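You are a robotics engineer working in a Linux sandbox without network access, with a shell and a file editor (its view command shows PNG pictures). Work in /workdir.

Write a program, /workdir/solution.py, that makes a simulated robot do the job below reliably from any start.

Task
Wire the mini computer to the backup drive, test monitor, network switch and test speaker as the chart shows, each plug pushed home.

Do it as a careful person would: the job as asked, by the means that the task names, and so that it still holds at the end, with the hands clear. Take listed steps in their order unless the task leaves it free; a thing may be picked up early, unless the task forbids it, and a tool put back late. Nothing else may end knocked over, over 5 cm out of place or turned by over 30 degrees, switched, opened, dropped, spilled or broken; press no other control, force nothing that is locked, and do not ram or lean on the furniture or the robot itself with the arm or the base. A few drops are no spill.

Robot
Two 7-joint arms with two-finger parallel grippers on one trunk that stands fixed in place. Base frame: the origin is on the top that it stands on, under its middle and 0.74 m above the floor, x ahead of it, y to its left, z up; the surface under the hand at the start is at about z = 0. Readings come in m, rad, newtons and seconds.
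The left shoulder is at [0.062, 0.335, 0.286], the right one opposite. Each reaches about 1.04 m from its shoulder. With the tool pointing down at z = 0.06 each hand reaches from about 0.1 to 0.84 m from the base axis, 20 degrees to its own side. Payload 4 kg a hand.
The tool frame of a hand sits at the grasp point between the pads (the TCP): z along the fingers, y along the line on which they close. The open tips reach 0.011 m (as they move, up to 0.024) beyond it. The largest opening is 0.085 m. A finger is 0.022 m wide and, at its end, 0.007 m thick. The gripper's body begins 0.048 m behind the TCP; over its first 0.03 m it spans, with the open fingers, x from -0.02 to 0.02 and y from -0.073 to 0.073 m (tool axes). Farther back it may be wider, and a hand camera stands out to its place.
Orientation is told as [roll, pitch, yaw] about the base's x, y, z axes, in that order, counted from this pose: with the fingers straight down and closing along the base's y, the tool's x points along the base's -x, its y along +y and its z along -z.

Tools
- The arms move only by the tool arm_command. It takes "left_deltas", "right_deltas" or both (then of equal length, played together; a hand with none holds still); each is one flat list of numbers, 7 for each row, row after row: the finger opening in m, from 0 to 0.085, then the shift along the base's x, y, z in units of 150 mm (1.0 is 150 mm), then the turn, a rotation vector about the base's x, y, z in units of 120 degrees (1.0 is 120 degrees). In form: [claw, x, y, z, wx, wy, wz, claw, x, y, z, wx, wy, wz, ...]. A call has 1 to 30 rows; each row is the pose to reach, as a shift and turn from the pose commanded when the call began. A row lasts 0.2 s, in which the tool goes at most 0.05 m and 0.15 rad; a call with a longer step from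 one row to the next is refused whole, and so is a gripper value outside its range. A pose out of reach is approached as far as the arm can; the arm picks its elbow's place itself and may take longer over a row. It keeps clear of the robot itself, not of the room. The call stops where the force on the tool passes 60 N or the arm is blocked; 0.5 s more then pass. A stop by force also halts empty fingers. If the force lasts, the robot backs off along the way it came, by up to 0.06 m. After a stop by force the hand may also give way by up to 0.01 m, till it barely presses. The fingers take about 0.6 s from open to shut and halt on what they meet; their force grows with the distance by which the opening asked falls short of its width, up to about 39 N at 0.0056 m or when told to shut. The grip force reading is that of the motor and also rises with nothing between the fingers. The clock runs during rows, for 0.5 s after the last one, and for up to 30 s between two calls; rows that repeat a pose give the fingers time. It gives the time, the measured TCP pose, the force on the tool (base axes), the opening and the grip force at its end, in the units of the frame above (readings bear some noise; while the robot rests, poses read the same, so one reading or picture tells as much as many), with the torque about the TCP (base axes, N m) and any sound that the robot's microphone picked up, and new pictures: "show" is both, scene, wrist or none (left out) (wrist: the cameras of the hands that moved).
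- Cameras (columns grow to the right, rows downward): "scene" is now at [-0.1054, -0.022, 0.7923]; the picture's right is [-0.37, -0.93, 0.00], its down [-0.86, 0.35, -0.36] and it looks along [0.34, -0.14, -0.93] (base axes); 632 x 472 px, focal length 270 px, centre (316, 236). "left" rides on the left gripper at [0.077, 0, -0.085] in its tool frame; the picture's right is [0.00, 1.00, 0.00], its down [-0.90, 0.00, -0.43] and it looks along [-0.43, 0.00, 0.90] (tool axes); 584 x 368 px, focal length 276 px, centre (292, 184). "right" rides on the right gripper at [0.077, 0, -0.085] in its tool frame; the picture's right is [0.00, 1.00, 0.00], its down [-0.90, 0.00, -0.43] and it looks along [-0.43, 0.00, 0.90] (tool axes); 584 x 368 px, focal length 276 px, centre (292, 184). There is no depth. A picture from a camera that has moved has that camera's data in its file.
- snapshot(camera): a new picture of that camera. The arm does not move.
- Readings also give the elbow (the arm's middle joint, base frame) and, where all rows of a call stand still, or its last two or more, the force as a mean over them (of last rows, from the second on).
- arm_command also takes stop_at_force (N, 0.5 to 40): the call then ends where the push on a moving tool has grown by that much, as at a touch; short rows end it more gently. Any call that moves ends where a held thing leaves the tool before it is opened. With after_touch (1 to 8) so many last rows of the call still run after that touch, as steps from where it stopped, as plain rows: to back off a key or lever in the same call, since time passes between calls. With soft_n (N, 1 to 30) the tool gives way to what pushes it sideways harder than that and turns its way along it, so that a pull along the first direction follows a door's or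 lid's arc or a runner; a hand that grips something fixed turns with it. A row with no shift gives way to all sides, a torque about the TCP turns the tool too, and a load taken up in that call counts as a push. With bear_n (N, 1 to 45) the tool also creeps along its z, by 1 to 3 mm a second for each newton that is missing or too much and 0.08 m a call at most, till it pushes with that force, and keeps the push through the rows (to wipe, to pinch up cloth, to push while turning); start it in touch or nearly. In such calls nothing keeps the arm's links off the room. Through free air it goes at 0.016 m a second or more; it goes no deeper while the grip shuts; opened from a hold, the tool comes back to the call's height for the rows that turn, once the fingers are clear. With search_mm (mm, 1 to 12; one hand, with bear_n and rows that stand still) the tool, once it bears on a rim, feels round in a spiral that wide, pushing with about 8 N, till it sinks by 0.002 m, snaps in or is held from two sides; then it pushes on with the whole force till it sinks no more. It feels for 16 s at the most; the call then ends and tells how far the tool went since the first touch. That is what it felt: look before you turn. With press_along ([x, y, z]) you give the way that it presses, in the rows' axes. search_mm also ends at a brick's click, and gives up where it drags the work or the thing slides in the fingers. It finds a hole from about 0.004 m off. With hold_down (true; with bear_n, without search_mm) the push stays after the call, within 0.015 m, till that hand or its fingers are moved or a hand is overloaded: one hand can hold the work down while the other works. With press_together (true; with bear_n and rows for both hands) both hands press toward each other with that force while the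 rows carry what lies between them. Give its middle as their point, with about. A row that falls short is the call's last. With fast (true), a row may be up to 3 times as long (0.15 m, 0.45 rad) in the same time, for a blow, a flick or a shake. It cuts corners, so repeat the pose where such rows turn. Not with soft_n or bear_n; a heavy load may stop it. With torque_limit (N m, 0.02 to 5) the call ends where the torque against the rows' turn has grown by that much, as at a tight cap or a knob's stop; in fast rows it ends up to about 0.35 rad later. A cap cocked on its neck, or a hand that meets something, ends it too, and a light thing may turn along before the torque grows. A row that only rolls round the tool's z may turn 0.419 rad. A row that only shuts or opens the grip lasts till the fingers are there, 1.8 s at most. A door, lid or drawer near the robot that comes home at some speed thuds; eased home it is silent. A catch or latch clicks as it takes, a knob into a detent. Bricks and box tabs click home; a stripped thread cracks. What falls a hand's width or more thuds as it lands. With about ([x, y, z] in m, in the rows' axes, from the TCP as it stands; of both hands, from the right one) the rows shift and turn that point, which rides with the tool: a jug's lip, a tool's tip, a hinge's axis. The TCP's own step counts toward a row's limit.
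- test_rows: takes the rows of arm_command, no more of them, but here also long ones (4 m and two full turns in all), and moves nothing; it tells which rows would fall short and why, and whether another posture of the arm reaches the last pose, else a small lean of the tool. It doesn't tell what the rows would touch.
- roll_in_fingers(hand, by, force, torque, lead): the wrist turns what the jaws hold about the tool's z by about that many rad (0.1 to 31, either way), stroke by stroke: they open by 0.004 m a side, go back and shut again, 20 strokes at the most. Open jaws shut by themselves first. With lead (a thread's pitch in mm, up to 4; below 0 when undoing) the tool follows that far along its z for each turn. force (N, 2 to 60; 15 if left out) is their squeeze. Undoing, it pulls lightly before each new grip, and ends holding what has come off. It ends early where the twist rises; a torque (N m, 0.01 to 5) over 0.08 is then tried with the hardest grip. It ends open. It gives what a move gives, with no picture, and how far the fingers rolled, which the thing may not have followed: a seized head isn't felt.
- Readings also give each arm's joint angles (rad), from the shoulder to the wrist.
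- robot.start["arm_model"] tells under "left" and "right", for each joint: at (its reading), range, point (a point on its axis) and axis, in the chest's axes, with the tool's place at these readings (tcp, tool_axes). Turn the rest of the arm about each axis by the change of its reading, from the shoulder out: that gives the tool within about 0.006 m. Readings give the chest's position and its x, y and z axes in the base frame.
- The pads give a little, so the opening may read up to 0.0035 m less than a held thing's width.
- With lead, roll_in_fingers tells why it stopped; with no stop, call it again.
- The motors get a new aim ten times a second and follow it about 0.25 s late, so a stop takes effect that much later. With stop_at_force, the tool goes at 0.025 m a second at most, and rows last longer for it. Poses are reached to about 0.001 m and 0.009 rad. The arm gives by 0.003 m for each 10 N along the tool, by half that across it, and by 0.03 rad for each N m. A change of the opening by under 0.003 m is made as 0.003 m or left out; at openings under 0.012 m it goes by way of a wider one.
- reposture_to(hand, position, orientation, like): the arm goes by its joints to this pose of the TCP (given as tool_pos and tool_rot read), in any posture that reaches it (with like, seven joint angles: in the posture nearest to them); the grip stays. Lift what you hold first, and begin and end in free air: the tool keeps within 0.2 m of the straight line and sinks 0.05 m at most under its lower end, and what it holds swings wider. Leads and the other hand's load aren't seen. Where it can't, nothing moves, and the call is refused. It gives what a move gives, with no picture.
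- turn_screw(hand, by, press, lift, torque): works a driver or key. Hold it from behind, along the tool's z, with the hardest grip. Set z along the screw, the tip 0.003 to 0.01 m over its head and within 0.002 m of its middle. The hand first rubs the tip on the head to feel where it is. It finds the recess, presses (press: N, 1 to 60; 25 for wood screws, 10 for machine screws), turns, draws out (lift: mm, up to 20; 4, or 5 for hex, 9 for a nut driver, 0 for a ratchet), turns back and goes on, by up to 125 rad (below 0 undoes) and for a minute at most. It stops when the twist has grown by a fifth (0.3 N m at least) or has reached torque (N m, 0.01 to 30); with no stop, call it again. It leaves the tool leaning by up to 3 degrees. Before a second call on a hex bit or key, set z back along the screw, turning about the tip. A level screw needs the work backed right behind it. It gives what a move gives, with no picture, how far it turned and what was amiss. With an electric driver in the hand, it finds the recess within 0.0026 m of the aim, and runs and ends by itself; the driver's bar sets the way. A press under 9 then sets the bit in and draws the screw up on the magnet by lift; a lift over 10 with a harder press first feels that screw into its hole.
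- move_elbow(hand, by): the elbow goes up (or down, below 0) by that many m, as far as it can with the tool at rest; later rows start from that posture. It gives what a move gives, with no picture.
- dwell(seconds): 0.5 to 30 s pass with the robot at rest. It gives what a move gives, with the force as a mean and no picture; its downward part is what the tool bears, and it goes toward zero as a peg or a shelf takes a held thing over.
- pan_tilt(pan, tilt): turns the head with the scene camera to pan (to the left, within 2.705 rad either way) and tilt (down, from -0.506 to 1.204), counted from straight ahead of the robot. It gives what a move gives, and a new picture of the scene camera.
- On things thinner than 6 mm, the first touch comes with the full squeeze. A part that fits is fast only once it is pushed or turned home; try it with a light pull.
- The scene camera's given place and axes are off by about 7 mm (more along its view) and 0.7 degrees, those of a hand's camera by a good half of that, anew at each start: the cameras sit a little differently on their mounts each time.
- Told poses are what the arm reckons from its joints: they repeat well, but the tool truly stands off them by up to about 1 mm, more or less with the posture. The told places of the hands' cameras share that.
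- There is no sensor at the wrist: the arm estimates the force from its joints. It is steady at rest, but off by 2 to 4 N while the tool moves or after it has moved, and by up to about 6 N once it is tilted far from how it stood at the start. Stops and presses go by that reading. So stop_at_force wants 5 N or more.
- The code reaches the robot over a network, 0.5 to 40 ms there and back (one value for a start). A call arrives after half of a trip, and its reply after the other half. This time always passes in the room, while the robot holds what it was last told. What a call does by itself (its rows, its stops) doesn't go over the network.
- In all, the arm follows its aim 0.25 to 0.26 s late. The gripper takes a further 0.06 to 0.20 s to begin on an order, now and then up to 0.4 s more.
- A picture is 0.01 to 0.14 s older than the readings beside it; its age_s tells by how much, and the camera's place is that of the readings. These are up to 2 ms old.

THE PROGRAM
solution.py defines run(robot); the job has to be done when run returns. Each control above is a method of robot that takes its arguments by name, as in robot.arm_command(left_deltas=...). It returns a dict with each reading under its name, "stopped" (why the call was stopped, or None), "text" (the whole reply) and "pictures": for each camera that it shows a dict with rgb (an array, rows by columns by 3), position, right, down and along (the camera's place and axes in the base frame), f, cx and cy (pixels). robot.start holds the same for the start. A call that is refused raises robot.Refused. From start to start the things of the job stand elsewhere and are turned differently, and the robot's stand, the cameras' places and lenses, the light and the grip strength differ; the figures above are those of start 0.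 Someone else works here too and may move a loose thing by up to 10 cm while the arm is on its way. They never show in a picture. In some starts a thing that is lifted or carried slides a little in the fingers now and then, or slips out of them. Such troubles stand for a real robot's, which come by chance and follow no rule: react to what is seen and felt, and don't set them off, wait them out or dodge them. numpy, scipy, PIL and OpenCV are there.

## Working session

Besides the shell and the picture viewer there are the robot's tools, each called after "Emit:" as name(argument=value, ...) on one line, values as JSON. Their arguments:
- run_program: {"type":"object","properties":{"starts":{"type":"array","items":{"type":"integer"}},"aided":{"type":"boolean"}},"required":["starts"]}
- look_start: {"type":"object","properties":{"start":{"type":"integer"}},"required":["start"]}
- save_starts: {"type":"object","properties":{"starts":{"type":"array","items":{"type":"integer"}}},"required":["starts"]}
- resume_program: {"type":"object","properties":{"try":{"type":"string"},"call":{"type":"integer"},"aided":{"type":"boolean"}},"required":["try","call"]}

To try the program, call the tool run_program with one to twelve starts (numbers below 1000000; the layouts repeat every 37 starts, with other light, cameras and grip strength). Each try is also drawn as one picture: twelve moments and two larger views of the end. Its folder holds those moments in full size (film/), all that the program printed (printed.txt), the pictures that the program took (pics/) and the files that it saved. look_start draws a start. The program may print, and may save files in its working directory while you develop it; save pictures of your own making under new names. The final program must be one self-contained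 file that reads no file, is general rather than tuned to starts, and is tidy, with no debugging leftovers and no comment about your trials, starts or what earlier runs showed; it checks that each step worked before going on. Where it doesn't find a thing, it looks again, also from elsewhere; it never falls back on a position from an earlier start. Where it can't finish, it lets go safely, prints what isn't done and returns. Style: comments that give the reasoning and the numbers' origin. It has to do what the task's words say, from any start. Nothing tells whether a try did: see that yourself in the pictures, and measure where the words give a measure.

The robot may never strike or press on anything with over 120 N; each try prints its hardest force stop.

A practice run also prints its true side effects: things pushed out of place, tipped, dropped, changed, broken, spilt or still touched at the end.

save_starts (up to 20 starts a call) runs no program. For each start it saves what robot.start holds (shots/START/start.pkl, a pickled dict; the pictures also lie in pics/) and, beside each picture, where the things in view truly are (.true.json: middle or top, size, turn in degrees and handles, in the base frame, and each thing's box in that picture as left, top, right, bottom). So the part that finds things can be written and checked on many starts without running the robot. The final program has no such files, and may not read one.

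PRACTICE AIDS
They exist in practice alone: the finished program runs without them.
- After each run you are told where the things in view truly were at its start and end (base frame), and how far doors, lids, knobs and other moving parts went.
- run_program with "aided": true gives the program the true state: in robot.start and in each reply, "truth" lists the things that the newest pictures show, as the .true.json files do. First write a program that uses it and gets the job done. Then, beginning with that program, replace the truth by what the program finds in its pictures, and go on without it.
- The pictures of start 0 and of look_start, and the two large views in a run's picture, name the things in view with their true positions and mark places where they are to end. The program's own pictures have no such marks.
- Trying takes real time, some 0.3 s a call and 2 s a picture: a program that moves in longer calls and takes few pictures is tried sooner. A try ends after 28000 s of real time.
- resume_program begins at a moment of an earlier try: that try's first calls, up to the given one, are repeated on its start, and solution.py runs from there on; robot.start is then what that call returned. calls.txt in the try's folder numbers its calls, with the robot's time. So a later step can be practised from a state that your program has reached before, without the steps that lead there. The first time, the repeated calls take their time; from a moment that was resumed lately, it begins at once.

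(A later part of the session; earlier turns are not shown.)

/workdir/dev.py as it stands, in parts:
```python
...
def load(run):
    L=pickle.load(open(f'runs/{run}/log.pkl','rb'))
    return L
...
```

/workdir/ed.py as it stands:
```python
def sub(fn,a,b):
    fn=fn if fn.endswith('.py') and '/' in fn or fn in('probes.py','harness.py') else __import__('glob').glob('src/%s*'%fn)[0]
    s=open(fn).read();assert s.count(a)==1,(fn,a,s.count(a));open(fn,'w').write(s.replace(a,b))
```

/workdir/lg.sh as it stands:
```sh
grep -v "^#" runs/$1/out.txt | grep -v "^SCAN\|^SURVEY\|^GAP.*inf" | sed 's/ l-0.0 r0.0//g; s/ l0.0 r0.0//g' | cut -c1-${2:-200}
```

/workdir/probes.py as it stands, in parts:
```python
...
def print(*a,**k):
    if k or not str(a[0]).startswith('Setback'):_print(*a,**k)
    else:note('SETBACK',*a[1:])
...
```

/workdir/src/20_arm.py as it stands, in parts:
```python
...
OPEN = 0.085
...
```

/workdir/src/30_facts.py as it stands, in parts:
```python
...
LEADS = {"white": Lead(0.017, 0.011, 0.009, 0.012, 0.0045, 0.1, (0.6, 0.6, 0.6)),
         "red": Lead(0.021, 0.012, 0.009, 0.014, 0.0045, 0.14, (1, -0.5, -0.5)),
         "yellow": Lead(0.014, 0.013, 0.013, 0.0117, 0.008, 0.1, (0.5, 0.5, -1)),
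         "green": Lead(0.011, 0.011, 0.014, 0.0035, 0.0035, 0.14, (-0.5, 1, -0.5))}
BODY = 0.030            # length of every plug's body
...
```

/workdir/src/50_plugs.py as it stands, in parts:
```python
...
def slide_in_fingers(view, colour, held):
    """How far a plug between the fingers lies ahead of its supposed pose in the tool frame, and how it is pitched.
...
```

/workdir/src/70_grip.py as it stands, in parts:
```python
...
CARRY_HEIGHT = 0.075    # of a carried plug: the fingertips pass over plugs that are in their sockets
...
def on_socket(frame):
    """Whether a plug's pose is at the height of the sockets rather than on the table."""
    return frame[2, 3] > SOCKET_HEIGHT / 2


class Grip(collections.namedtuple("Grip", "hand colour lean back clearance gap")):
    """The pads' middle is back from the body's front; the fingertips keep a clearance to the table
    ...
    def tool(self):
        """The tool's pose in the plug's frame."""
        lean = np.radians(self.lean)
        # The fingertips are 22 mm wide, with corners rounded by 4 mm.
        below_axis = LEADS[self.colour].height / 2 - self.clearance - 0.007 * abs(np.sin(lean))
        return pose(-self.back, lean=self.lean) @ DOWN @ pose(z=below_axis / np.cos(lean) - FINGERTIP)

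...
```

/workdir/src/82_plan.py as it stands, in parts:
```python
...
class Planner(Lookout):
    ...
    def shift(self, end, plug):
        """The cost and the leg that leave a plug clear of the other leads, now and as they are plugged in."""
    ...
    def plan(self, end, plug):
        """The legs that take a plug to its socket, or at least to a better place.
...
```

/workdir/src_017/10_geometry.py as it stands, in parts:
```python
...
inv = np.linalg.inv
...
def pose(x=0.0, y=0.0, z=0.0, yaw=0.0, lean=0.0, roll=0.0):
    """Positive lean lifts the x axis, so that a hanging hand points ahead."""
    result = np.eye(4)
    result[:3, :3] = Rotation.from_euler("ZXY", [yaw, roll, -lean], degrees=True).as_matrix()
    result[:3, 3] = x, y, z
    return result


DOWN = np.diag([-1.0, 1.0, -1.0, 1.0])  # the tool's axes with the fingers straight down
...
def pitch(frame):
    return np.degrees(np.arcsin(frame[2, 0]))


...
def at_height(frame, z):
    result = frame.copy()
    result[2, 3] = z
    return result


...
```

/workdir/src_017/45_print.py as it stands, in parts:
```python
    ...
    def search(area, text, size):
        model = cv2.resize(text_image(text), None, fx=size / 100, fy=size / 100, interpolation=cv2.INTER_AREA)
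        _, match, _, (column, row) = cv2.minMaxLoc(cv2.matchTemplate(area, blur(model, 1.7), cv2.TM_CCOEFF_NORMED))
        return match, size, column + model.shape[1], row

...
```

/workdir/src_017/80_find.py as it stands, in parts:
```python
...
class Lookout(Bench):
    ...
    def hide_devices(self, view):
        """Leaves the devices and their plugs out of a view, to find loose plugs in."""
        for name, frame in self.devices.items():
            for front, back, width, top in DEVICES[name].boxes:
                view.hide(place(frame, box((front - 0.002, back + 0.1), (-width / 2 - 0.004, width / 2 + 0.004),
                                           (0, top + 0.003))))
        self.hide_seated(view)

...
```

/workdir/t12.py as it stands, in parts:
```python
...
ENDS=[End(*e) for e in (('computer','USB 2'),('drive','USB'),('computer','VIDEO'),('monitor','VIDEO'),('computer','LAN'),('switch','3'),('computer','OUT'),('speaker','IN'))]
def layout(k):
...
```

View /workdir/v/a.png

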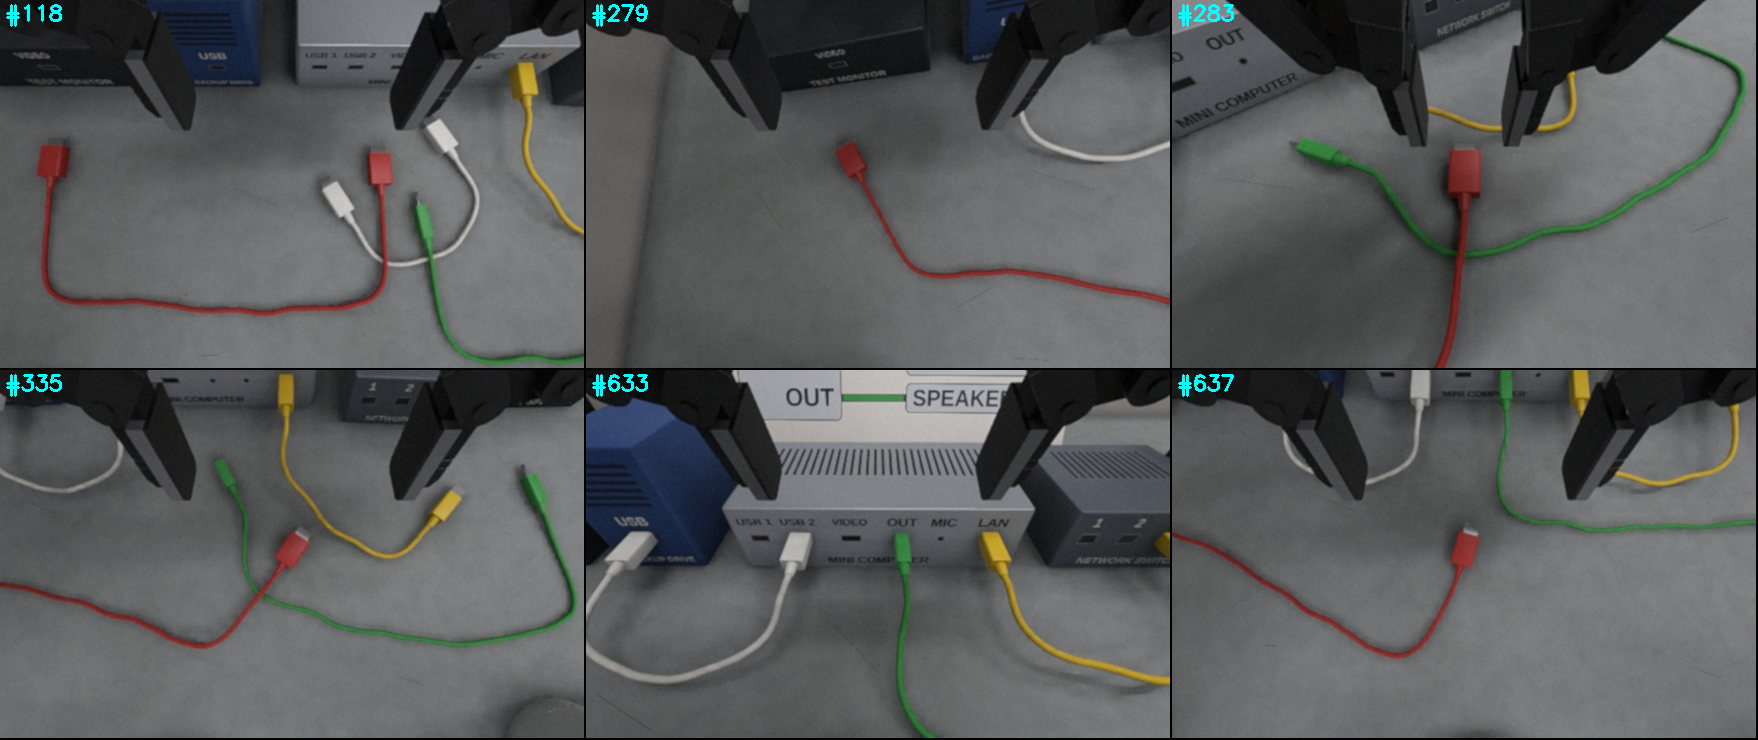

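```bash
cd /workdir
cat > t24.py <<'E'
import glob,re,numpy as np
rows=[]
for f in sorted(glob.glob('runs/01[89]*/out.txt')+glob.glob('runs/02*/out.txt')):
    L=[l for l in open(f) if l[0]!='#'];plan=''
    for i,l in enumerate(L):
        if l.startswith('PLAN'):plan=l
        if l.startswith('CARRIED true') and i+1<len(L) and L[i+1].startswith('SHIFT'):
            m=re.search(r'\(([-\d.]+) ([-\d.]+) ([-\d.]+) \| y([-\d.]+)(?: l([-\d.]+))?',l)
            if not m: continue
            s=L[i+1].split()
            h=[x for x in L[:i] if x.startswith('HELD')][-1]
            mh=re.findall(r'\(([-\d.]+) ([-\d.]+) ([-\d.]+) \| y([-\d.]+)(?: l([-\d.]+))?',h)
            rows.append((f[5:-8],plan[5:27],float(m[1]),float(m[3]),float(m[5] or 0),float(s[1]),float(s[3]),float(mh[0][2]),float(mh[-1][4] or 0),L[i+2][:42].strip()))
t=np.array([r[4] for r in rows]);e=np.array([r[6] for r in rows])
print(len(rows),'err mean/sd',(e-t).mean(),(e-t).std())
for r in rows:
    if abs(r[4])>2.5 or abs(r[6])>3.2:print('%s %s x%.1f z%.1f l%.1f | meas %.1f p%.1f | zheld %.1f lpick %.1f | %s'%r)
E
python3 t24.py; python3 - <<'E'
import pickle
d=pickle.load(open('/workdir/helds.pkl','rb'));print(type(d),len(d));x=d[0];print([type(v) for v in x] if not isinstance(x,dict) else x.keys())
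E
cat t22.py | head -30
```

```text
133 err mean/sd -0.34436090225563915 2.8207718650862823
018_start7 ('drive', 'USB') left  x-0.4 z0.7 l3.1 | meas 0.3 p2.5 | zheld -0.3 lpick 0.0 | PRESS [0.  0.7] NO peak 50 [ 7.9  0.2 -8.3
018_start7 ('computer', 'VIDEO')  x3.1 z0.3 l1.1 | meas 8.5 p5.0 | zheld -1.3 lpick 1.0 | SETBACK the plug has slid in the fingers
018_start7 ('computer', 'OUT') le x-1.5 z0.5 l3.1 | meas -0.2 p2.5 | zheld -0.2 lpick 0.0 | PRESS [0.  0.7] SNAP peak 32 [ 0.   0.1 -0
018_start7 ('drive', 'USB') right x-0.6 z-0.2 l-0.0 | meas 4.8 p-18.5 | zheld -1.3 lpick 0.0 | SETBACK the plug has slid in the fingers
018_start7 ('drive', 'USB') right x-0.1 z0.3 l-0.1 | meas 4.8 p-19.0 | zheld -1.2 lpick -0.0 | SETBACK the plug has slid in the fingers
018_start8 ('computer', 'VIDEO')  x0.8 z1.2 l2.0 | meas 6.3 p5.5 | zheld -1.0 lpick 2.0 | SETBACK the plug has slid in the fingers
018_start8 ('speaker', 'IN') left x0.9 z0.1 l0.0 | meas 3.0 p3.5 | zheld -0.5 lpick 0.0 | PRESS [0.  0.7] SNAP peak 16 [ 2.2 -0.2 -0
020_start10 ('drive', 'USB') left  x-1.2 z-0.6 l-5.1 | meas 1.0 p-4.0 | zheld 0.3 lpick -6.0 | PRESS [0.  0.7] SNAP peak 37 [ 1.1  0.9 -0
020_start13 ('monitor', 'VIDEO') l x-1.2 z-0.1 l0.1 | meas -0.5 p-4.0 | zheld -0.1 lpick -0.0 | PRESS [0.  0.7] SNAP peak 18 [ 0.9 -0.2  0
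020_start14 ('computer', 'VIDEO')  x-2.3 z3.3 l7.0 | meas -0.7 p7.5 | zheld -0.3 lpick 7.0 | SETBACK the plug has tipped in the fingers
020_start14 ('computer', 'VIDEO')  x-1.4 z3.3 l5.9 | meas 0.0 p6.5 | zheld -0.3 lpick 6.0 | SETBACK the plug has tipped in the fingers
020_start14 ('computer', 'VIDEO')  x-1.4 z4.7 l9.1 | meas -0.2 p8.5 | zheld 0.2 lpick 9.0 | PRESS [0.  0.7] NO wedged peak 42 [ 0.5 -0
020_start14 ('computer', 'OUT') ri x-0.8 z-0.5 l-4.0 | meas 0.8 p-4.5 | zheld -0.4 lpick -4.0 | PRESS [0.  0.7] SNAP peak 33 [ 2.2 -0.2 -0
020_start14 ('computer', 'VIDEO')  x-6.9 z8.0 l31.1 | meas -4.0 p21.5 | zheld 0.1 lpick 13.0 | SETBACK the plug has tipped in the fingers
020_start14 ('computer', 'VIDEO')  x-5.6 z6.9 l13.0 | meas -0.5 p10.5 | zheld 0.2 lpick 13.0 | SETBACK the plug has tipped in the fingers
020_start14 ('computer', 'VIDEO')  x-5.0 z6.8 l14.0 | meas 0.5 p11.0 | zheld -0.4 lpick 14.0 | PRESS [0.  0.7] NO wedged peak 35 [ 1.6 -0
020_start14 ('computer', 'VIDEO')  x-5.7 z7.5 l14.0 | meas -0.5 p10.5 | zheld 0.1 lpick 14.0 | SETBACK the plug has tipped in the fingers
020_start14 ('computer', 'VIDEO')  x-3.8 z7.0 l14.0 | meas 2.8 p13.0 | zheld -0.5 lpick 14.0 | SETBACK the plug has tipped in the fingers
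020_start17 ('speaker', 'IN') righ x-5.4 z1.4 l1.6 | meas -3.5 p5.5 | zheld -0.7 lpick 2.0 | PRESS [0.  0.7] NO stuck peak 24 [-13.3
020_start19 ('computer', 'LAN') le x-0.2 z0.6 l-3.0 | meas 0.3 p-2.5 | zheld -0.6 lpick -3.0 | PRESS [0.  0.7] SNAP peak 28 [ 2.3 -0.4 -0
020_start19 ('monitor', 'VIDEO') l x1.1 z-0.3 l0.1 | meas -0.2 p-5.5 | zheld -0.8 lpick -0.0 | PRESS [0.  0.7] SNAP peak 22 [ 0.6  0.1 -0
020_start4 ('speaker', 'IN') righ x-6.0 z1.1 l1.0 | meas -4.0 p4.0 | zheld -0.9 lpick 1.0 | PRESS [0.  0.7] SNAP peak 21 [ 0.2 -0.  -1
<class 'list'> 156
dict_keys(['run', 'n', 'view', 'held', 'colour', 'true'])
from t21 import *
def ev(fn):
    for c in LEADS:
        R=[]
        for d in D:
            if d['colour']!=c:continue
            v=d['view']
            try:s,l=fn(v,c,d['held'])
            except Setback:print('    none',d['run'],d['n']);continue
            P=v.tool@d['held']@pose(s);e=inv(P)@d['true']
            R.append((pitch(e),l-pitch(e),e[0,3]*1000,pitch(inv(d['held'])@DOWN)))
            if abs(R[-1][1])>4.5 or abs(R[-1][2])>3:print('    !',d['run'],d['n'],np.round(R[-1],1))
        R=np.array(R);print(c,len(R),'med',np.median(R,0)[1:3].round(2),'sd',R.std(0)[1:3].round(2))
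if __name__=='__main__':ev(slide_in_fingers)
```

```bash
cd /workdir && cat t21.py; python3 - <<'E'
from t21 import *
for d in D:
    e=inv(d['held'])@d['true']
    if abs(pitch(e))>3.5:
        try:s,l=slide_in_fingers(d['view'],d['colour'],d['held'])
        except Setback:s,l=9,99
        print(d['run'],d['n'],d['colour'],'x%.1f z%.1f p%.1f  pivot %.0f| meas s%.1f p%.1f'%(e[0,3]*1e3,e[2,3]*1e3,pitch(e),e[2,3]*1e3/np.sin(np.radians(pitch(e))),s*1e3,l))
E
sh lg.sh 020_start14 200 | sed -n 61,100p
```

```text
from off import *
import pickle,os,sys
def collect(runs):
    D=[]
    for run in runs:
        for n,tag,v,r in views(run):
            if tag!='carried':continue
            P=v.tool@r['held'];T=[t for t in r['truth'] if t['name']==r['colour']+' plug']
            if not T:continue
            t=min(T,key=lambda t:np.linalg.norm(t['centre']-P[:3,3]))
            true=pose(*t['centre'],yaw=t['yaw']+90,lean=t['tilt']-90)@pose(.015-LEADS[r['colour']].tip/2)
            v.rgb=v.rgb.astype(np.uint8);v.grey=None;v.free=v.free.astype(np.uint8)
            D.append(dict(run=run,n=n,view=v,held=r['held'],colour=r['colour'],true=true))
    return D
if not os.path.exists('helds.pkl'):
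    pickle.dump(collect(['016_start%d'%k for k in range(10)]+['015_start14','015_start17']+['017_start%d'%k for k in (3,4,5,14)]+['018_start7','018_start8']),open('helds.pkl','wb'))
D=pickle.load(open('helds.pkl','rb'))
for d in D:v=d['view'];v.rgb=v.rgb.astype(np.float32);v.grey=v.rgb.mean(2);v.free=v.free.astype(np.float32)
if __name__=='__main__':
    ims=[]
    for c in LEADS:
        S=sorted([d for d in D if d['colour']==c],key=lambda d:-abs(pitch(d['true'])))
        for d in S[:3]+S[-1:]+S[-9:-8]+S[-17:-16]:
            v=d['view'];u0,v0=v.pixels(place(v.tool@d['held'],[-.015,0,0])).astype(int)
            im=cv2.resize(v.rgb[v0-62:v0+58,u0-36:u0+36],None,fx=3,fy=3,interpolation=cv2.INTER_CUBIC)
            im=np.clip(im*(220/np.percentile(im,99.5)),0,255).astype(np.uint8)
            for p in v.pixels(place(d['true'],body_corners(c))):cv2.circle(im,tuple(((p-[u0-36,v0-62]+.5)*3).astype(int).tolist()),2,(0,255,255),-1)
            im=im[::-1,::-1].copy();cv2.putText(im,'%.0f'%pitch(d['true']),(5,20),0,.7,(0,255,255),2);ims.append(im)
    sheet(ims,8,scale=1)
016_start0 103 white x-390.8 z-48.7 p-5.0  pivot 561| meas s-0.5 p-1.0
016_start0 155 white x-392.4 z-46.6 p-4.9  pivot 548| meas s0.3 p-0.5
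016_start0 183 red x-391.4 z-47.9 p-4.9  pivot 564| meas s-0.2 p-1.5
016_start0 236 red x-391.3 z49.6 p10.0  pivot 285| meas s0.3 p-5.0
016_start0 271 yellow x-383.4 z-50.0 p-5.2  pivot 550| meas s-4.2 p-1.0
016_start0 325 yellow x-388.3 z-49.0 p-5.0  pivot 564| meas s0.0 p-1.0
016_start0 358 green x-386.7 z-46.1 p-4.8  pivot 550| meas s0.5 p-1.0
016_start0 407 green x-388.4 z-81.5 p-10.0  pivot 471| meas s8.0 p3.0
016_start1 84 white x-392.7 z-49.0 p-5.0  pivot 564| meas s0.0 p-1.0
016_start1 139 white x-391.5 z-49.8 p-5.2  pivot 548| meas s0.5 p0.0
016_start1 167 red x-391.9 z-49.9 p-5.1  pivot 562| meas s-1.0 p-0.5
016_start1 211 red x-394.7 z16.2 p5.0  pivot 186| meas s-0.5 p-3.0
016_start1 239 yellow x-387.5 z-48.4 p-4.9  pivot 563| meas s-0.7 p0.0
016_start1 286 yellow x-390.7 z-48.8 p-4.8  pivot 582| meas s2.0 p0.5
016_start1 372 green x-362.6 z-138.3 p-19.9  pivot 407| meas s0.8 p1.5
016_start2 67 white x-392.5 z-49.2 p-5.0  pivot 566| meas s-0.5 p0.0
016_start2 142 white x-384.3 z-78.6 p-9.9  pivot 457| meas s0.0 p1.0
016_start2 170 red x-392.0 z-46.9 p-5.1  pivot 528| meas s-0.7 p0.5
016_start2 212 red x-379.2 z-110.5 p-14.8  pivot 433| meas s-0.2 p2.0
016_start2 241 yellow x-388.6 z-50.1 p-5.1  pivot 563| meas s-0.2 p-1.0
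016_start2 294 yellow x-388.5 z-48.5 p-4.9  pivot 564| meas s-0.2 p0.0
016_start2 325 green x-388.0 z-47.7 p-5.0  pivot 549| meas s-0.5 p0.5
016_start2 344 green x-388.1 z-47.8 p-5.0  pivot 550| meas s-0.2 p0.0
016_start2 391 green x-363.4 z-138.6 p-20.0  pivot 405| meas s0.3 p3.5
016_start3 85 white x-378.8 z-110.9 p-15.0  pivot 428| meas s0.8 p1.0
016_start3 124 red x-392.6 z-47.9 p-4.9  pivot 565| meas s-0.5 p0.0
016_start3 223 white x-388.7 z-50.1 p-5.2  pivot 551| meas s-3.0 p1.0
016_start3 332 red x-378.9 z-109.9 p-14.8  pivot 431| meas s-0.2 p3.0
016_start3 383 yellow x-387.8 z-49.0 p-5.0  pivot 563| meas s-0.7 p0.5
016_start3 445 yellow x-385.1 z-49.3 p-5.0  pivot 567| meas s-4.0 p-1.0
016_start3 477 green x-387.5 z-47.6 p-5.0  pivot 548| meas s0.0 p0.0
016_start3 538 green x-350.7 z-168.6 p-24.9  pivot 400| meas s0.3 p2.5
016_start4 88 white x-391.1 z-48.4 p-5.0  pivot 557| meas s0.0 p-0.5
016_start4 129 white x-386.6 z-80.8 p-10.1  pivot 459| meas s-0.5 p0.0
016_start4 196 red x-378.0 z-111.6 p-15.0  pivot 431| meas s-0.7 p1.5
016_start4 235 yellow x-383.6 z-48.0 p-4.9  pivot 565| meas s-4.7 p-1.5
016_start4 298 yellow x-382.2 z-80.7 p-10.0  pivot 463| meas s0.3 p-0.5
016_start4 330 green x-386.9 z-47.3 p-4.9  pivot 551| meas s0.0 p-1.5
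016_start4 390 green x-359.1 z-139.5 p-21.1  pivot 388| meas s-2.2 p4.0
016_start5 76 white x-379.3 z-110.6 p-14.9  pivot 430| meas s0.0 p1.5
016_start5 118 red x-393.1 z-49.7 p-5.1  pivot 559| meas s0.0 p-0.5
016_start5 217 red x-368.2 z-141.4 p-19.9  pivot 416| meas s-0.7 p2.5
016_start5 281 yellow x-357.3 z-46.8 p-9.0  pivot 298| meas s-1.0 p2.0
016_start5 384 yellow x-387.0 z-51.1 p-8.2  pivot 357| meas s-1.5 p2.0
016_start5 474 green x-364.1 z-141.8 p-20.2  pivot 410| meas s1.0 p2.5
016_start5 992 green x-386.0 z-49.2 p-9.0  pivot 313| meas s-0.7 p3.0
016_start6 74 white x-393.2 z-47.2 p-4.9  pivot 557| meas s0.0 p0.0
016_start6 131 white x-391.5 z-48.5 p-5.0  pivot 558| meas s-0.2 p0.5
016_start6 159 red x-391.8 z-48.5 p-4.9  pivot 565| meas s-0.7 p-0.5
016_start6 206 red x-374.3 z-112.5 p-15.1  pivot 431| meas s0.0 p1.5
016_start6 239 yellow x-387.8 z-48.0 p-4.8  pivot 572| meas s-0.7 p0.0
016_start6 291 yellow x-382.8 z-79.8 p-9.9  pivot 464| meas s-0.2 p-0.5
016_start6 321 green x-386.8 z-47.6 p-5.0  pivot 548| meas s-0.7 p0.0
016_start6 365 green x-363.3 z-138.0 p-19.8  pivot 407| meas s-0.2 p1.0
016_start7 80 white x-392.1 z-47.7 p-5.0  pivot 549| meas s0.0 p0.5
016_start7 121 white x-391.8 z-49.2 p-7.2  pivot 391| meas s-0.7 p1.5
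016_start7 149 red x-391.7 z-48.5 p-6.9  pivot 406| meas s-1.5 p1.5
016_start7 192 red x-378.6 z-111.8 p-14.9  pivot 435| meas s-0.2 p1.5
016_start7 224 yellow x-387.9 z-49.5 p-5.0  pivot 569| meas s-1.0 p-1.0
016_start7 277 yellow x-388.6 z-50.2 p-8.1  pivot 356| meas s-1.2 p2.5
016_start7 312 green x-387.0 z-47.6 p-5.9  pivot 461| meas s-0.5 p0.5
016_start7 352 green x-358.8 z-138.2 p-19.9  pivot 406| meas s0.5 p2.5
016_start8 71 white x-391.3 z-49.3 p-5.1  pivot 555| meas s0.0 p0.0
016_start8 112 white x-392.6 z-48.9 p-5.0  pivot 556| meas s-0.2 p0.5
016_start8 142 red x-390.4 z-48.7 p-5.0  pivot 561| meas s-0.2 p-0.5
016_start8 185 red x-377.4 z-112.1 p-15.1  pivot 431| meas s-0.2 p1.5
016_start8 215 yellow x-384.4 z-48.1 p-4.9  pivot 561| meas s-0.2 p-0.5
016_start8 258 yellow x-388.9 z-48.3 p-5.0  pivot 556| meas s-1.0 p0.5
016_start8 300 green x-387.5 z-47.7 p-5.0  pivot 549| meas s-0.7 p0.0
016_start8 347 green x-364.1 z-141.5 p-20.2  pivot 409| meas s0.8 p2.0
016_start9 88 white x-392.6 z-47.6 p-4.9  pivot 560| meas s0.0 p1.0
016_start9 141 white x-392.6 z-49.3 p-5.1  pivot 555| meas s0.3 p0.5
016_start9 216 yellow x-387.7 z-48.1 p-4.8  pivot 573| meas s-0.2 p-0.5
016_start9 247 green x-387.4 z-47.8 p-5.0  pivot 550| meas s-0.7 p-0.5
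016_start9 278 red x-392.5 z-48.5 p-5.0  pivot 558| meas s-0.5 p0.0
016_start9 370 green x-360.4 z-139.2 p-20.1  pivot 405| meas s-3.2 p2.5
015_start14 71 white x-392.5 z-48.7 p-10.9  pivot 257| meas s-1.0 p5.0
015_start14 152 white x-392.7 z-48.2 p-5.0  pivot 555| meas s0.5 p-0.5
015_start14 195 red x-389.5 z-49.2 p5.1  pivot -557| meas s0.3 p-9.5
015_start14 228 red x-393.1 z-49.8 p5.9  pivot -484| meas s3.3 p-11.0
015_start14 267 yellow x-388.7 z-47.9 p-4.8  pivot 571| meas s0.0 p0.0
015_start14 418 red x-378.6 z-109.5 p-14.8  pivot 429| meas s-0.5 p2.0
015_start14 485 yellow x-387.9 z-48.3 p-5.0  pivot 556| meas s0.8 p0.0
015_start14 549 green x-364.5 z-141.4 p-20.2  pivot 410| meas s1.3 p2.0
015_start17 73 white x-391.5 z-49.7 p-5.2  pivot 553| meas s-0.2 p1.0
015_start17 143 white x-394.0 z-48.1 p-4.9  pivot 560| meas s0.0 p1.5
015_start17 199 red x-391.1 z-48.0 p-6.8  pivot 404| meas s-0.7 p1.5
015_start17 261 red x-380.3 z-110.4 p-14.7  pivot 434| meas s-1.0 p2.0
015_start17 317 yellow x-388.4 z-50.2 p-5.1  pivot 565| meas s0.3 p-0.5
015_start17 395 yellow x-383.5 z-80.5 p-10.1  pivot 457| meas s0.8 p0.5
015_start17 447 green x-387.9 z-49.6 p-5.2  pivot 545| meas s0.0 p-1.0
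015_start17 511 green x-360.3 z-140.2 p-21.1  pivot 389| meas s-2.0 p5.0
017_start3 106 white x-391.1 z-49.0 p-5.0  pivot 564| meas s-0.5 p0.5
017_start3 168 white x-394.5 z-49.0 p-5.1  pivot 551| meas s-0.2 p0.5
017_start3 205 yellow x-387.8 z-50.1 p-5.0  pivot 577| meas s-0.5 p-0.5
017_start3 246 green x-386.3 z-50.3 p-5.2  pivot 553| meas s-0.5 p-1.0
017_start3 277 red x-391.2 z-49.8 p-5.1  pivot 561| meas s0.3 p-0.5
017_start3 322 red x-378.5 z-111.6 p-15.0  pivot 431| meas s-0.5 p2.0
017_start3 384 yellow x-384.1 z-49.9 p-5.1  pivot 562| meas s-3.2 p-1.0
017_start3 429 green x-362.1 z-139.1 p-19.9  pivot 409| meas s-0.7 p1.0
017_start4 95 yellow x-381.6 z-50.4 p-5.2  pivot 561| meas s-5.5 p-2.0
017_start4 138 green x-386.5 z-48.6 p-8.9  pivot 313| meas s-1.0 p2.0
017_start4 210 white x-391.8 z-45.6 p-5.0  pivot 525| meas s-0.5 p-1.0
017_start4 263 white x-391.9 z-49.4 p-5.2  pivot 550| meas s0.3 p-0.5
017_start4 293 red x-391.4 z-51.9 p-17.1  pivot 177| meas s-0.7 p9.0
017_start4 506 yellow x-382.8 z-80.1 p-10.0  pivot 460| meas s1.3 p0.0
017_start4 569 green x-383.4 z-80.8 p-10.2  pivot 456| meas s0.5 p2.5
017_start5 161 white x-391.3 z-47.3 p-4.8  pivot 564| meas s0.3 p-0.5
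017_start5 199 red x-371.3 z-142.8 p-20.0  pivot 418| meas s4.5 p3.0
017_start5 252 red x-378.2 z-111.9 p-18.9  pivot 346| meas s-1.7 p5.5
017_start5 293 yellow x-388.2 z-50.1 p-5.1  pivot 563| meas s-0.2 p-1.0
017_start5 335 yellow x-387.8 z-48.4 p-4.9  pivot 570| meas s-0.5 p0.0
017_start5 370 green x-386.3 z-48.0 p-5.0  pivot 553| meas s-0.7 p0.0
017_start5 424 green x-362.6 z-139.0 p-20.0  pivot 406| meas s0.5 p2.5
017_start14 106 white x-393.0 z-49.3 p-9.0  pivot 316| meas s-0.7 p3.5
017_start14 154 green x-387.5 z-47.8 p-5.0  pivot 550| meas s0.3 p-0.5
017_start14 311 red x-394.0 z-18.1 p-19.0  pivot 56| meas s-3.5 p8.0
017_start14 414 red x-377.9 z-108.6 p-17.8  pivot 356| meas s-3.7 p3.5
017_start14 448 yellow x-388.8 z-48.8 p-5.0  pivot 562| meas s-0.5 p-1.0
017_start14 514 yellow x-387.8 z-48.4 p-4.9  pivot 563| meas s-1.0 p-0.5
017_start14 564 green x-364.3 z-139.5 p-19.9  pivot 410| meas s0.8 p2.0
017_start14 626 white x-401.6 z-50.6 p-5.2  pivot 557| meas s10.0 p0.0
017_start14 652 white x-398.8 z-49.1 p-8.9  pivot 318| meas s6.8 p4.0
018_start7 92 white x-392.6 z-48.3 p-4.9  pivot 563| meas s0.0 p-0.5
018_start7 142 white x-392.7 z-49.5 p-8.1  pivot 351| meas s-0.5 p3.0
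018_start7 266 red x-392.1 z-47.8 p-4.9  pivot 564| meas s-0.5 p0.0
018_start7 345 red x-346.5 z-201.0 p-31.1  pivot 389| meas s4.3 p4.5
018_start7 412 red x-378.5 z-113.1 p-15.2  pivot 430| meas s-0.5 p2.0
018_start7 585 yellow x-388.5 z-50.1 p-5.1  pivot 563| meas s-0.5 p-0.5
018_start7 642 yellow x-382.8 z-48.5 p-5.0  pivot 558| meas s-5.7 p-0.5
018_start7 768 green x-387.0 z-48.2 p-8.0  pivot 347| meas s-1.0 p2.5
018_start7 834 green x-362.4 z-139.2 p-20.1  pivot 405| meas s0.3 p2.0
018_start7 893 white x-341.9 z-199.2 p-30.3  pivot 395| meas s0.8 p1.0
018_start7 913 white x-343.7 z-198.1 p-30.0  pivot 396| meas s1.0 p1.0
018_start7 1014 red x-377.9 z-111.5 p-15.1  pivot 429| meas s-1.0 p1.5
018_start7 1116 red x-393.9 z-48.0 p-4.9  pivot 559| meas s2.0 p0.0
018_start8 83 white x-392.8 z-47.3 p-4.8  pivot 563| meas s-0.5 p1.0
018_start8 133 white x-392.6 z-50.3 p-5.2  pivot 553| meas s-0.2 p0.0
018_start8 257 red x-391.9 z-49.2 p-5.1  pivot 554| meas s-1.5 p0.0
018_start8 357 red x-359.9 z-172.2 p-27.0  pivot 379| meas s2.3 p4.5
018_start8 385 yellow x-388.5 z-48.9 p-5.0  pivot 563| meas s-0.2 p-0.5
018_start8 423 green x-387.6 z-47.9 p-5.0  pivot 551| meas s-0.2 p-1.0
018_start8 476 red x-392.5 z-49.3 p-6.9  pivot 412| meas s-0.5 p1.5
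018_start8 532 red x-377.9 z-109.6 p-14.8  pivot 429| meas s0.0 p1.5
018_start8 629 yellow x-384.5 z-49.6 p-4.1  pivot 693| meas s-3.5 p-1.0
018_start8 749 green x-364.3 z-140.1 p-20.0  pivot 410| meas s1.0 p2.0
018_start8 804 white x-393.1 z-48.5 p-5.0  pivot 551| meas s0.3 p0.5
018_start8 838 red x-377.3 z-111.6 p-15.0  pivot 431| meas s-0.5 p1.5
SHIFT -0.7 PITCH -1.0
HELD (-0.6 0.0 -0.3 | y-0.0 l-0.1 r0.0) true (0.9 -0.4 0.5 | y0.0 l-0.0 r0.1)
CARRIED true (1.1 -0.1 0.6 | y0.6 l0.1 r-0.0)
SHIFT 0.5 PITCH 1.0
PRESS [0.  0.7] SNAP peak 15 [ 0.8 -0.3  0.2] [-15.   2.   1.] -14.0:0 -11.5:-0 -10.8:1 -9.9:2 -9.2:5 -8.1:7 -5.5:4 -5.3:7 -5.1:10 -4.6:10 -4.6:11 -3.9:13 -3.6:14 0.1:13 0.8:15
GAP ('computer', 'LAN') -0.50 true (-1.0 -0.9 0.0 | y-0.2)
GAP ('computer', 'USB 2') 0.00 true (-0.6 -0.1 0.0 | y-1.2)
GAP ('computer', 'OUT') -0.25 true (-0.3 -0.9 0.0 | y-0.2)
GAP ('drive', 'USB') 0.25 true (-0.3 -0.3 0.2 | y0.2 l1.0 r0.0)
GAP ('monitor', 'VIDEO') -1.75 true (-0.5 0.7 0.0 | y-0.3)
GAP ('switch', '3') -1.25 true (-0.4 -1.2 0.0 | y-0.9)
GAP ('speaker', 'IN') -2.00 true (0.0 -0.6 0.0 | y-0.8)
PLAN ('computer', 'VIDEO') left ((0, 0.024, 0.001, 0.0035), '(247 9 y-16)', '(298.9 15.7 6.0 | y-0.0)', 0) ((5, 0.02, 0.001, 0.007), '(299 16 y0)', '(398.9 15.7 36.0 | y0.1)', 0) cpu 104
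HELD (0.5 0.0 -0.0 | y-0.0 l0.2 r0.0) true (-2.0 -0.7 6.4 | y-0.1 l13.0 r0.0)
SHIFT 4.3 PITCH 13.0
HELD (0.1 0.0 0.1 | y-0.0 l-0.2 r0.0) true (-5.9 -0.0 6.4 | y1.1 l13.0 r-0.1)
CARRIED true (-6.9 -0.3 8.0 | y0.1 l31.1 r-0.1)
SHIFT -4.0 PITCH 21.5
SETBACK the plug has tipped in the fingers
PLAN ('computer', 'VIDEO') left ((20, 0.015, 0.001, 0.007), '(297 11 y-7)', '(348.6 16.1 6.0 | y-0.0)', 0) ((5, 0.02, 0.001, 0.007), '(349 16 y0)', '(398.6 16.1 36.0 | y0.2)', 0) cpu 111
HELD (-0.6 0.0 -0.5 | y-0.0 l0.2 r0.0) true (-3.4 -0.2 6.4 | y0.5 l13.0 r-0.0)
SHIFT 3.5 PITCH 12.0
HELD (0.1 0.0 0.2 | y-0.0 l0.1 r0.0) true (-5.9 -0.7 6.4 | y0.1 l13.0 r-0.2)
CARRIED true (-5.6 -0.3 6.9 | y0.1 l13.0 r-0.2)
SHIFT -0.5 PITCH 10.5
SETBACK the plug has tipped in the fingers
PLAN ('computer', 'VIDEO') left ((10, 0.024, 0.001, 0.0035), '(343 16 y0)', '(323.5 36.2 6.0 | y-0.0)', 0) ((5, 0.02, 0.001, 0.007), '(324 36 y0)', '(398.5 16.2 36.0 | y0.1)', 0) cpu 116
HELD (-0.4 0.0 -0.7 | y-0.0) true (-4.3 -0.7 6.5 | y-0.0 l14.0 r-0.3)
SHIFT 1.8 PITCH 11.5
HELD (0.1 0.0 -0.4 | y-0.0) true (-5.1 -0.3 7.5 | y-0.9 l14.0 r-0.2)
CARRIED true (-5.0 -0.3 6.8 | y-0.9 l14.0 r-0.2)
SHIFT 0.5 PITCH 11.0
PRESS [0.  0.7] NO wedged peak 35 [ 1.6 -0.  -4.4] [-34.  -1.  -4.] -8.9:-0 -6.4:1 -5.0:0 -3.0:-0 -2.5:3 -2.2:6 -2.2:10 -2.2:14 -2.2:17 -2.2:18 -2.2:22 -2.1:25 -2.2:28 -2.1:30 -2.0:33 -1.6:34 -0.1:35 
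SETBACK the plug went in askew
GAP ('computer', 'LAN') 0.00 true (-0.9 -1.1 0.0 | y-0.1)
GAP ('computer', 'USB 2') 0.25 true (-0.6 -0.3 0.0 | y-1.1)
GAP ('computer', 'OUT') 0.00 true (-0.2 -1.1 0.0 | y-0.1)
GAP ('drive', 'USB') -0.25 true (-0.3 0.9 0.2 | y0.2 l1.0 r0.0)
GAP ('monitor', 'VIDEO') -1.00 true (-1.1 0.7 0.2 | y-0.2 l1.0 r0.0)
GAP ('switch', '3') -1.50 true (-0.0 -1.1 0.0 | y-1.1)
```

```bash
cd /workdir && rm helds.pkl && sed -i "s/+\['018_start7','018_start8'\]/+['018_start7','018_start8','019_start7','019_start11']+['020_start%d'%k for k in (4,9,10,12,13,14,15,16,17,19)]/" t21.py && python3 - <<'E'
from t21 import *
print(len(D))
for d in D:
    e=inv(d['view'].tool@d['held'])@d['true']
    try:s,l=slide_in_fingers(d['view'],d['colour'],d['held'])
    except Setback:s,l=9,99
    if abs(pitch(e))>4.5 or abs(l)>5.2:
        print(d['run'],d['n'],d['colour'],'lean%.0f x%.1f z%.1f p%.1f | meas s%.1f p%.1f'%(pitch(inv(d['held'])@DOWN),e[0,3]*1e3,e[2,3]*1e3,pitch(e),s*1e3,l))
E
```

```text
264
015_start14 71 white lean5 x0.2 z0.3 p5.8 | meas s-1.0 p5.0
015_start14 195 red lean5 x-2.7 z1.1 p-10.1 | meas s0.3 p-9.5
015_start14 228 red lean5 x1.3 z0.3 p-11.0 | meas s3.3 p-11.0
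015_start14 645 white lean5 x-2.9 z0.4 p-4.9 | meas s-1.0 p-4.5
017_start4 293 red lean5 x0.8 z1.7 p11.9 | meas s-0.7 p9.0
017_start5 252 red lean15 x-0.1 z1.1 p4.1 | meas s-1.7 p5.5
017_start14 311 red lean-0 x-0.8 z1.0 p19.2 | meas s-3.5 p8.0
020_start10 134 white lean5 x-1.2 z-0.6 p-5.1 | meas s1.0 p-4.0
020_start14 287 red lean5 x-2.3 z3.3 p7.0 | meas s-0.7 p7.5
020_start14 315 red lean5 x-1.4 z3.3 p5.9 | meas s0.0 p6.5
020_start14 349 red lean5 x-1.4 z4.7 p9.1 | meas s-0.2 p8.5
020_start14 651 red lean5 x-6.9 z8.0 p31.1 | meas s-4.0 p21.5
020_start14 681 red lean5 x-5.6 z6.9 p13.0 | meas s-0.5 p10.5
020_start14 711 red lean5 x-5.0 z6.8 p14.0 | meas s0.5 p11.0
020_start14 780 red lean5 x-5.7 z7.5 p14.0 | meas s-0.5 p10.5
020_start14 810 red lean5 x-3.8 z7.0 p14.0 | meas s2.8 p13.0
020_start17 419 green lean20 x-5.4 z1.4 p1.6 | meas s-3.5 p5.5
020_start19 307 red lean-10 x1.1 z-0.3 p0.1 | meas s-0.2 p-5.5
```

```bash
cd /workdir && cat > t25.py <<'E'
import glob,re,numpy as np
out=[]
for f in sorted(glob.glob('runs/01[89]*/out.txt')+glob.glob('runs/02*/out.txt')):
    L=[l for l in open(f) if l[0]!='#'];plan=''
    for i,l in enumerate(L[:-1]):
        if l.startswith('PLAN'):plan=l
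        if l.startswith('SHIFT') and L[i+1].startswith('HELD'):
            mh=re.findall(r'\(([-\d.]+) ([-\d.]+) ([-\d.]+) \| y([-\d.]+)(?: l([-\d.]+))?',L[i+1])
            out.append('%s:%s/%s'%(plan[7:10],l.split()[3],mh[-1][4] or 0))
print(' '.join(out))
E
python3 t25.py; cat probes.py | sed -n 1,200p | cut -c1-220; cat t20.py | head -40
```

```text
swi:-2.0/0.0 com:-2.5/-0.0 com:1.5/2.0 swi:-2.5/-1.0 spe:0.5/0.0 swi:-3.0/0.0 spe:0.5/-0.0 com:-1.0/0.0 spe:3.5/-1.0 spe:0.5/0.0 com:-1.0/0.0 com:8.5/9.0 spe:-1.0/-0.0 com:13.0/13.0 com:12.0/13.0 com:11.5/14.0 com:11.5/14.0 com:12.5/14.0 mon:0.5/-0.0 spe:0.5/-0.0 spe:-15.5/2.0 spe:-5.5/1.0 spe:0.5/-0.0
# ======================================================= dev probes (not in the final program)
def _tag(cls,name,fn):
    f=getattr(cls,name)
    def g(self,*a,**k):
        n=len(_LOG);r=f(self,*a,**k);fn(self,r,n,*a,**k);return r
    setattr(cls,name,g)
def _cal(self,r,n,hand):
    for e in _LOG[n:]:
        if e[3]['pictures']:e[3]['tag']='cal'
def _truth(colour,T):
    "true plug nearest to T, in T's frame"
    P=[pose(*t['centre'],yaw=t['yaw']+90,lean=t.get('tilt',90)-90)@pose(.015-LEADS[colour].tip/2) for t in _LOG[-1][3].get('truth',[]) if t['name']==colour+' plug' and 'yaw' in t]
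    return 'true '+_ps(inv(T)@min(P,key=lambda p:distance(p,T))) if P else ''
def _tdev(name,T):
    return ['true '+_ps(inv(T)@pose(*t['centre'][:2],yaw=t['yaw']+90)@pose(-.06)) for t in _LOG[-1][3].get('truth',[]) if name in t['name'] and 'yaw' in t]
def _s(T):return '(%.0f %.0f y%.0f)'%(*(T[:2,3]*1000),heading(T))
def _press(s,r,n,hand,held,so,tip,aim):
    out=[];F0=None
    for e in _LOG[n:]:
        h=Hand.__new__(Hand);h.side=hand.side;h._read(e[3])
        if F0 is None:F0=h.force;continue
        p=(inv(so)@h.at@held)[:3,3]*1000;F=(h.force-F0)@so[:3,:3]
        out.append('%.1f:%.0f'%(p[0],-F[0]))
    note('PRESS',np.array(aim)*1000,'SNAP' if r[1]=='home' else 'NO '+r[1],'peak',max(int(o.split(':')[1]) for o in out),p.round(1),F.round(0),' '.join(out))
_tag(Bench,'calibrate',_cal)
_tag(Lookout,'scan',lambda s,r,n,*a,**k:(_LOG[-1][3].update(tag='scan',devices=dict(s.devices),seated=[tuple(e) for e in s.seated]),note('SCAN',{c[0]:[_s(f) for f in v] for c,v in s.loose.items()})))
_tag(Lookout,'survey',lambda s,r,n,name:(_LOG[-1][3].update(tag='survey',device=name,frame=s.devices[name],seated=[tuple(e) for e in s.seated]),note('SURVEY',name,_ps(s.devices[name]),*_tdev(name,s.devices[name]))))
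_tag(Lookout,'gap',lambda s,r,n,view,end:note('GAP',tuple(end),'%.2f'%(r*1000),_truth(end.colour,s.socket(end))))
_tag(Planner,'plan',lambda s,r,n,end,plug:note('PLAN',tuple(end),r[0].grip.hand.side,*[(tuple(l.grip)[2:],_s(l.start),_ps(l.target),l.detour) for l in r],'cpu %.0f'%_time.process_time()))
_tag(Wiring,'grasp',lambda s,r,n,grip,*a:(_LOG[-1][3].update(tag='grip',held=r,colour=grip.colour),note('HELD',_ps(grip.tool@r),_truth(grip.colour,grip.hand.at@r))))
def _carry(s,r,n,leg,held):
    for e in _LOG[n:]:
        if e[3]['pictures']:e[3].update(tag='carried',held=held,colour=leg.grip.colour)
    if on_socket(leg.target):note('CARRIED',_truth(leg.grip.colour,leg.grip.hand.at@held))
_tag(Wiring,'carry',_carry)
_tag(Wiring,'press',_press)
_fh=slide_in_fingers
def slide_in_fingers(*a):
    r=_fh(*a);note('SHIFT %.1f PITCH %.1f'%(r[0]*1000,r[1]));return r
_tag(Lookout,'read_chart',lambda s,r,n:(_LOG[-1][3].update(tag='chart'),note('CHART',[e.label for e in s.ends])))
_tag(Lookout,'find_devices',lambda s,r,n,names:note('DEV',{n:_s(f) for n,f in s.devices.items()}))
_print=print
def print(*a,**k):
    if k or not str(a[0]).startswith('Setback'):_print(*a,**k)
    else:note('SETBACK',*a[1:])
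_tag(Planner,'shift',lambda s,r,n,end,plug:note('MOVE',tuple(end),'%.1f'%r[0],*([r[1].grip.hand.side,tuple(r[1].grip)[2:],_s(plug),_s(r[1].target)] if r[1] else [])))
from t12 import *
def one(k):
    b=layout(k);s=f'{k:2d}';t0=time.process_time();shifts=collections.Counter();c=b.devices['computer']
    N=dict(zip(ENDS,'W W2 R R2 Y Y2 G G2'.split()))
    for col,e in (('red',ENDS[3]),('green',ENDS[7])):
        if len(b.loose[col])==1:b.loose[col].append(b.loose[col][0]@pose(0,.313 if col=='red' else -.336))
    rel=lambda p:'(%.0f %.0f y%.0f)'%(p[0,3]*1000,(p[1,3]-c[1,3])*1000,heading(p))
    while w:=[e for e in ENDS if e not in b.home]:
        e=b.next_end(w);ob=[o for o in b.in_way(e) if shifts[o]<3]
        if ob:
            o=ob[0];shifts[o]+=1;p=b.where(o);b.known.clear();cost,leg=b.shift(o,p)
            s+=' [%s for %s %s>%s %.1f]'%(N[o],N[e],rel(p),rel(leg.target),cost)
            b.loose[o.colour]=[f for f in b.loose[o.colour] if f is not p]+[leg.target];continue
        p=b.where(e);s+=' '+N[e]
        if len(sys.argv)>1:
            try:
                legs=b.plan(e,p);s+=':'+legs[0].grip.hand.side[0]+str(len(legs))+('' if on_socket(legs[-1].target) else '!')
            except Setback:s+=':NONE'
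        b.seated.add(e);b.home.add(e);b.loose[e.colour]=[pose(min(.6*(.399-p[0,3]),.36-f[0,3])*(LEADS[e.colour].depth<.12))@f for f in b.loose[e.colour] if f is not p]
    return s+' %.0fs'%(time.process_time()-t0)
if __name__=='__main__':
    import multiprocessing as mp
    for s in mp.Pool(4).map(one,range(20)):print(s)
```

```bash
cd /workdir && cp -r src src_020 && cat t12.py | head -50 | cut -c1-200; cat exp_wedge.py; cat ed.py
```

```text
from off import *
import json,time,sys
ENDS=[End(*e) for e in (('computer','USB 2'),('drive','USB'),('computer','VIDEO'),('monitor','VIDEO'),('computer','LAN'),('switch','3'),('computer','OUT'),('speaker','IN'))]
def layout(k):
    class R:start=pickle.load(open(f'shots/{k}/start.pkl','rb'))
    T={}
    for f in glob.glob(f'shots/{k}/pics/*.true.json'):
        for t in json.load(open(f))['things']:
            if 'yaw' in t:T[t['name'],tuple(t['centre'])]=t
    rep={'truth':list(T.values())};b=Planner(R)
    D={d:tdev(rep,d) for d in DEVICES if tdev(rep,d) is not None}
    N={'monitor':.335,'speaker':-.355,'switch':-.212,'drive':.182,'computer':0}
    x=max(f[0,3] for f in D.values());y0=np.median([f[1,3]-N[d] for d,f in D.items()])
    for d,y in N.items():D.setdefault(d,pose(x,y0+y))
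    b.devices={d:pose(x,f[1,3],yaw=heading(f)*.3) for d,f in D.items()};b.ends=ENDS
    b.loose={c:tplugs(rep,c) for c in LEADS}
    return b
if __name__=='__main__':
  for k in map(int,sys.argv[1:]) if sys.argv[1:] else range(20):
    b=layout(k);s=f'{k:2d}';t0=time.time()
    for e in ENDS:
        if len(b.loose[e.colour])<b.missing(e.colour):s+=' | --';continue
        p=b.plug_for(e)
        try:
            legs=b.plan(e,p)
            s+=' | %s'%legs[0].grip.hand.side[0]+'>'.join('%d/%.0f%s'%(l.grip.lean,l.grip.back*1000,'D' if l.detour else '') for l in legs)
            r=Rotation.from_matrix(legs[-1].target[:3,:3]).as_euler('ZXY',degrees=True)[1]
            if abs(r)>1:s+='R%.0f'%r
            if len(legs)>1 or not on_socket(legs[0].target):s+='@'+ps(inv(pose(*p[:3,3]))@legs[0].target).replace(' l-0.0 r0.0','').replace('.0','')
        except Setback as x:s+=' | NONE(%.0f %.0f y%.0f)'%(*(p[:2,3]*1000),heading(p))
        b.seated.add(e);b.home.add(e);b.loose[e.colour]=[f for f in b.loose[e.colour] if f is not p]
    print(s,' %.0fs'%(time.time()-t0),flush=True)
# dev: the first press at some ends is made with a pitched plug, to try the recovery
_press0=Wiring.press;_done=set();_ins0=Wiring.insert
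def _ins(self,end,leg,held):
    self._wedge=end.colour in('red','white','yellow') and end not in _done and (end.device!='computer' or end.colour=='red')
    try:return _ins0(self,end,leg,held)
    finally:
        if self._wedge:_done.add(end)
        self._wedge=False
def _w(self,hand,held,socket,tip,aim):
    if getattr(self,'_wedge',False):held=held@pose(tip-.002,lean=-16)@pose(.002-tip)
    return _press0(self,hand,held,socket,tip,aim)
Wiring.press=_w;Wiring.insert=_ins
def sub(fn,a,b):
    fn=fn if fn.endswith('.py') and '/' in fn or fn in('probes.py','harness.py') else __import__('glob').glob('src/%s*'%fn)[0]
    s=open(fn).read();assert s.count(a)==1,(fn,a,s.count(a));open(fn,'w').write(s.replace(a,b))
```

```bash
cd /workdir && python3 - <<'E'
from ed import sub
sub('70','''class Grip(collections.namedtuple("Grip", "hand colour lean back clearance gap")):
    """The pads' middle is back from the body's front; the fingertips keep a clearance to the table
    and come down a gap away from the body."""
''','''class Grip(collections.namedtuple("Grip", "hand colour lean back clearance gap twist", defaults=[0])):
    """The pads' middle is back from the body's front; the fingertips keep a clearance to the table
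    and come down a gap away from the body. On the cable behind it they may be twisted against it."""
''')
sub('70','return pose(-self.back, lean=self.lean) @ DOWN','return pose(-self.back, yaw=self.twist, lean=self.lean) @ DOWN')
sub('70','''    for lean in choices[0] if by_cable and not on_socket(start) else ():
        yield ((lean - 7) / 22) ** 2 + 2.5, Grip(hand, colour, lean, BODY + 0.028, 0.001, 0.005)
''','''    if by_cable and not on_socket(start):
        for lean, behind, twist in itertools.product(choices[0], (0.028, 0.05), (0, -35, 35)):
            penalty = ((lean - 7) / 22) ** 2 + 90 * behind + abs(twist) / 50
            yield penalty, Grip(hand, colour, lean, BODY + behind, 0.001, behind / 5, twist)
''')
sub('70','at_height(self.start @ pose(-0.012), CARRY_HEIGHT)','at_height(pose(-0.012) @ self.start, CARRY_HEIGHT)')
sub('82','key = grip.hand, grip.lean, grip.back, plug.tobytes()','key = grip.hand, grip.lean, grip.back, grip.twist, plug.tobytes()')
sub('82','''            key = leg.grip.lean, leg.grip.back, id(leg.target), leg.detour    # the rest hardly changes the reach
''','''            # Gap and clearance hardly change the reach.
            key = leg.grip.lean, leg.grip.back, leg.grip.twist, id(leg.target), leg.detour
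''')
sub('84','''        if not on_socket(plug):
            self.hide_devices(view)''','''        if not on_socket(plug) and grip.back < BODY:    # from over its cable, the fingers hide it
            self.hide_devices(view)''')
E
cat > t26.py <<'E'
from t12 import *
def one(a):
    k,y=a;b=layout(k);x0=b.devices['computer'][0,3];y0=b.devices['computer'][1,3]
    e=ENDS[7] if y<-.1 else ENDS[3] if y>.1 else ENDS[6]
    b.seated={o for o in ENDS if o!=e};b.home=set(b.seated);s='%2d %4.0f '%(k,y*1000)
    for d in (.015,.03,.05):
        for yaw in (-90,-60,-30,0,30,60,90):
            p=pose(x0-d,y0+y,LEADS[e.colour].height/2,yaw=yaw);b.loose={c:[] for c in LEADS};b.loose[e.colour]=[p];b.known.clear()
            cost,leg=b.shift(e,p)
            s+='#' if leg is None else '.' if leg.grip.back<BODY else 'c' if leg.grip.back<.06 and not leg.grip.twist else 't' if leg.grip.back<.06 else 'F'
        s+=' '
    return s
if __name__=='__main__':
    import multiprocessing as mp
    for s in mp.Pool(4).map(one,[(k,y) for k in map(int,sys.argv[1:]) for y in (.36,.3,.24,.18,.1,0,-.1,-.2,-.26,-.31,-.36,-.4)]):print(s)
E
nproc; time python3 t26.py 19
```

```text
2
19  360 #cc..t# tc...t# tc....# 
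19  300 ##t..F# #tt...# tc....t 
19  240 #tc.cF# tt...F# tc....F 
19  180 #tcccF# #.ccct# t.....F 
19  100 ##c.c## #c..cc# t....c# 
19    0 #Fccct# #Fc..c# Fc...c# 
19 -100 #tccct# #tc..cF #.....t 
19 -200 #F.ccF# #c..ct# t....ct 
19 -260 #Fccc## #tc..F# #c....F 
19 -310 ##c.t## #F..tF# #c..ttt 
19 -360 #t..ctF #...ctF F...ctF 
19 -400 #tcccct #c.c.tF #....ct 
real	2m1.916s
user	3m58.455s
sys	0m0.238s
```

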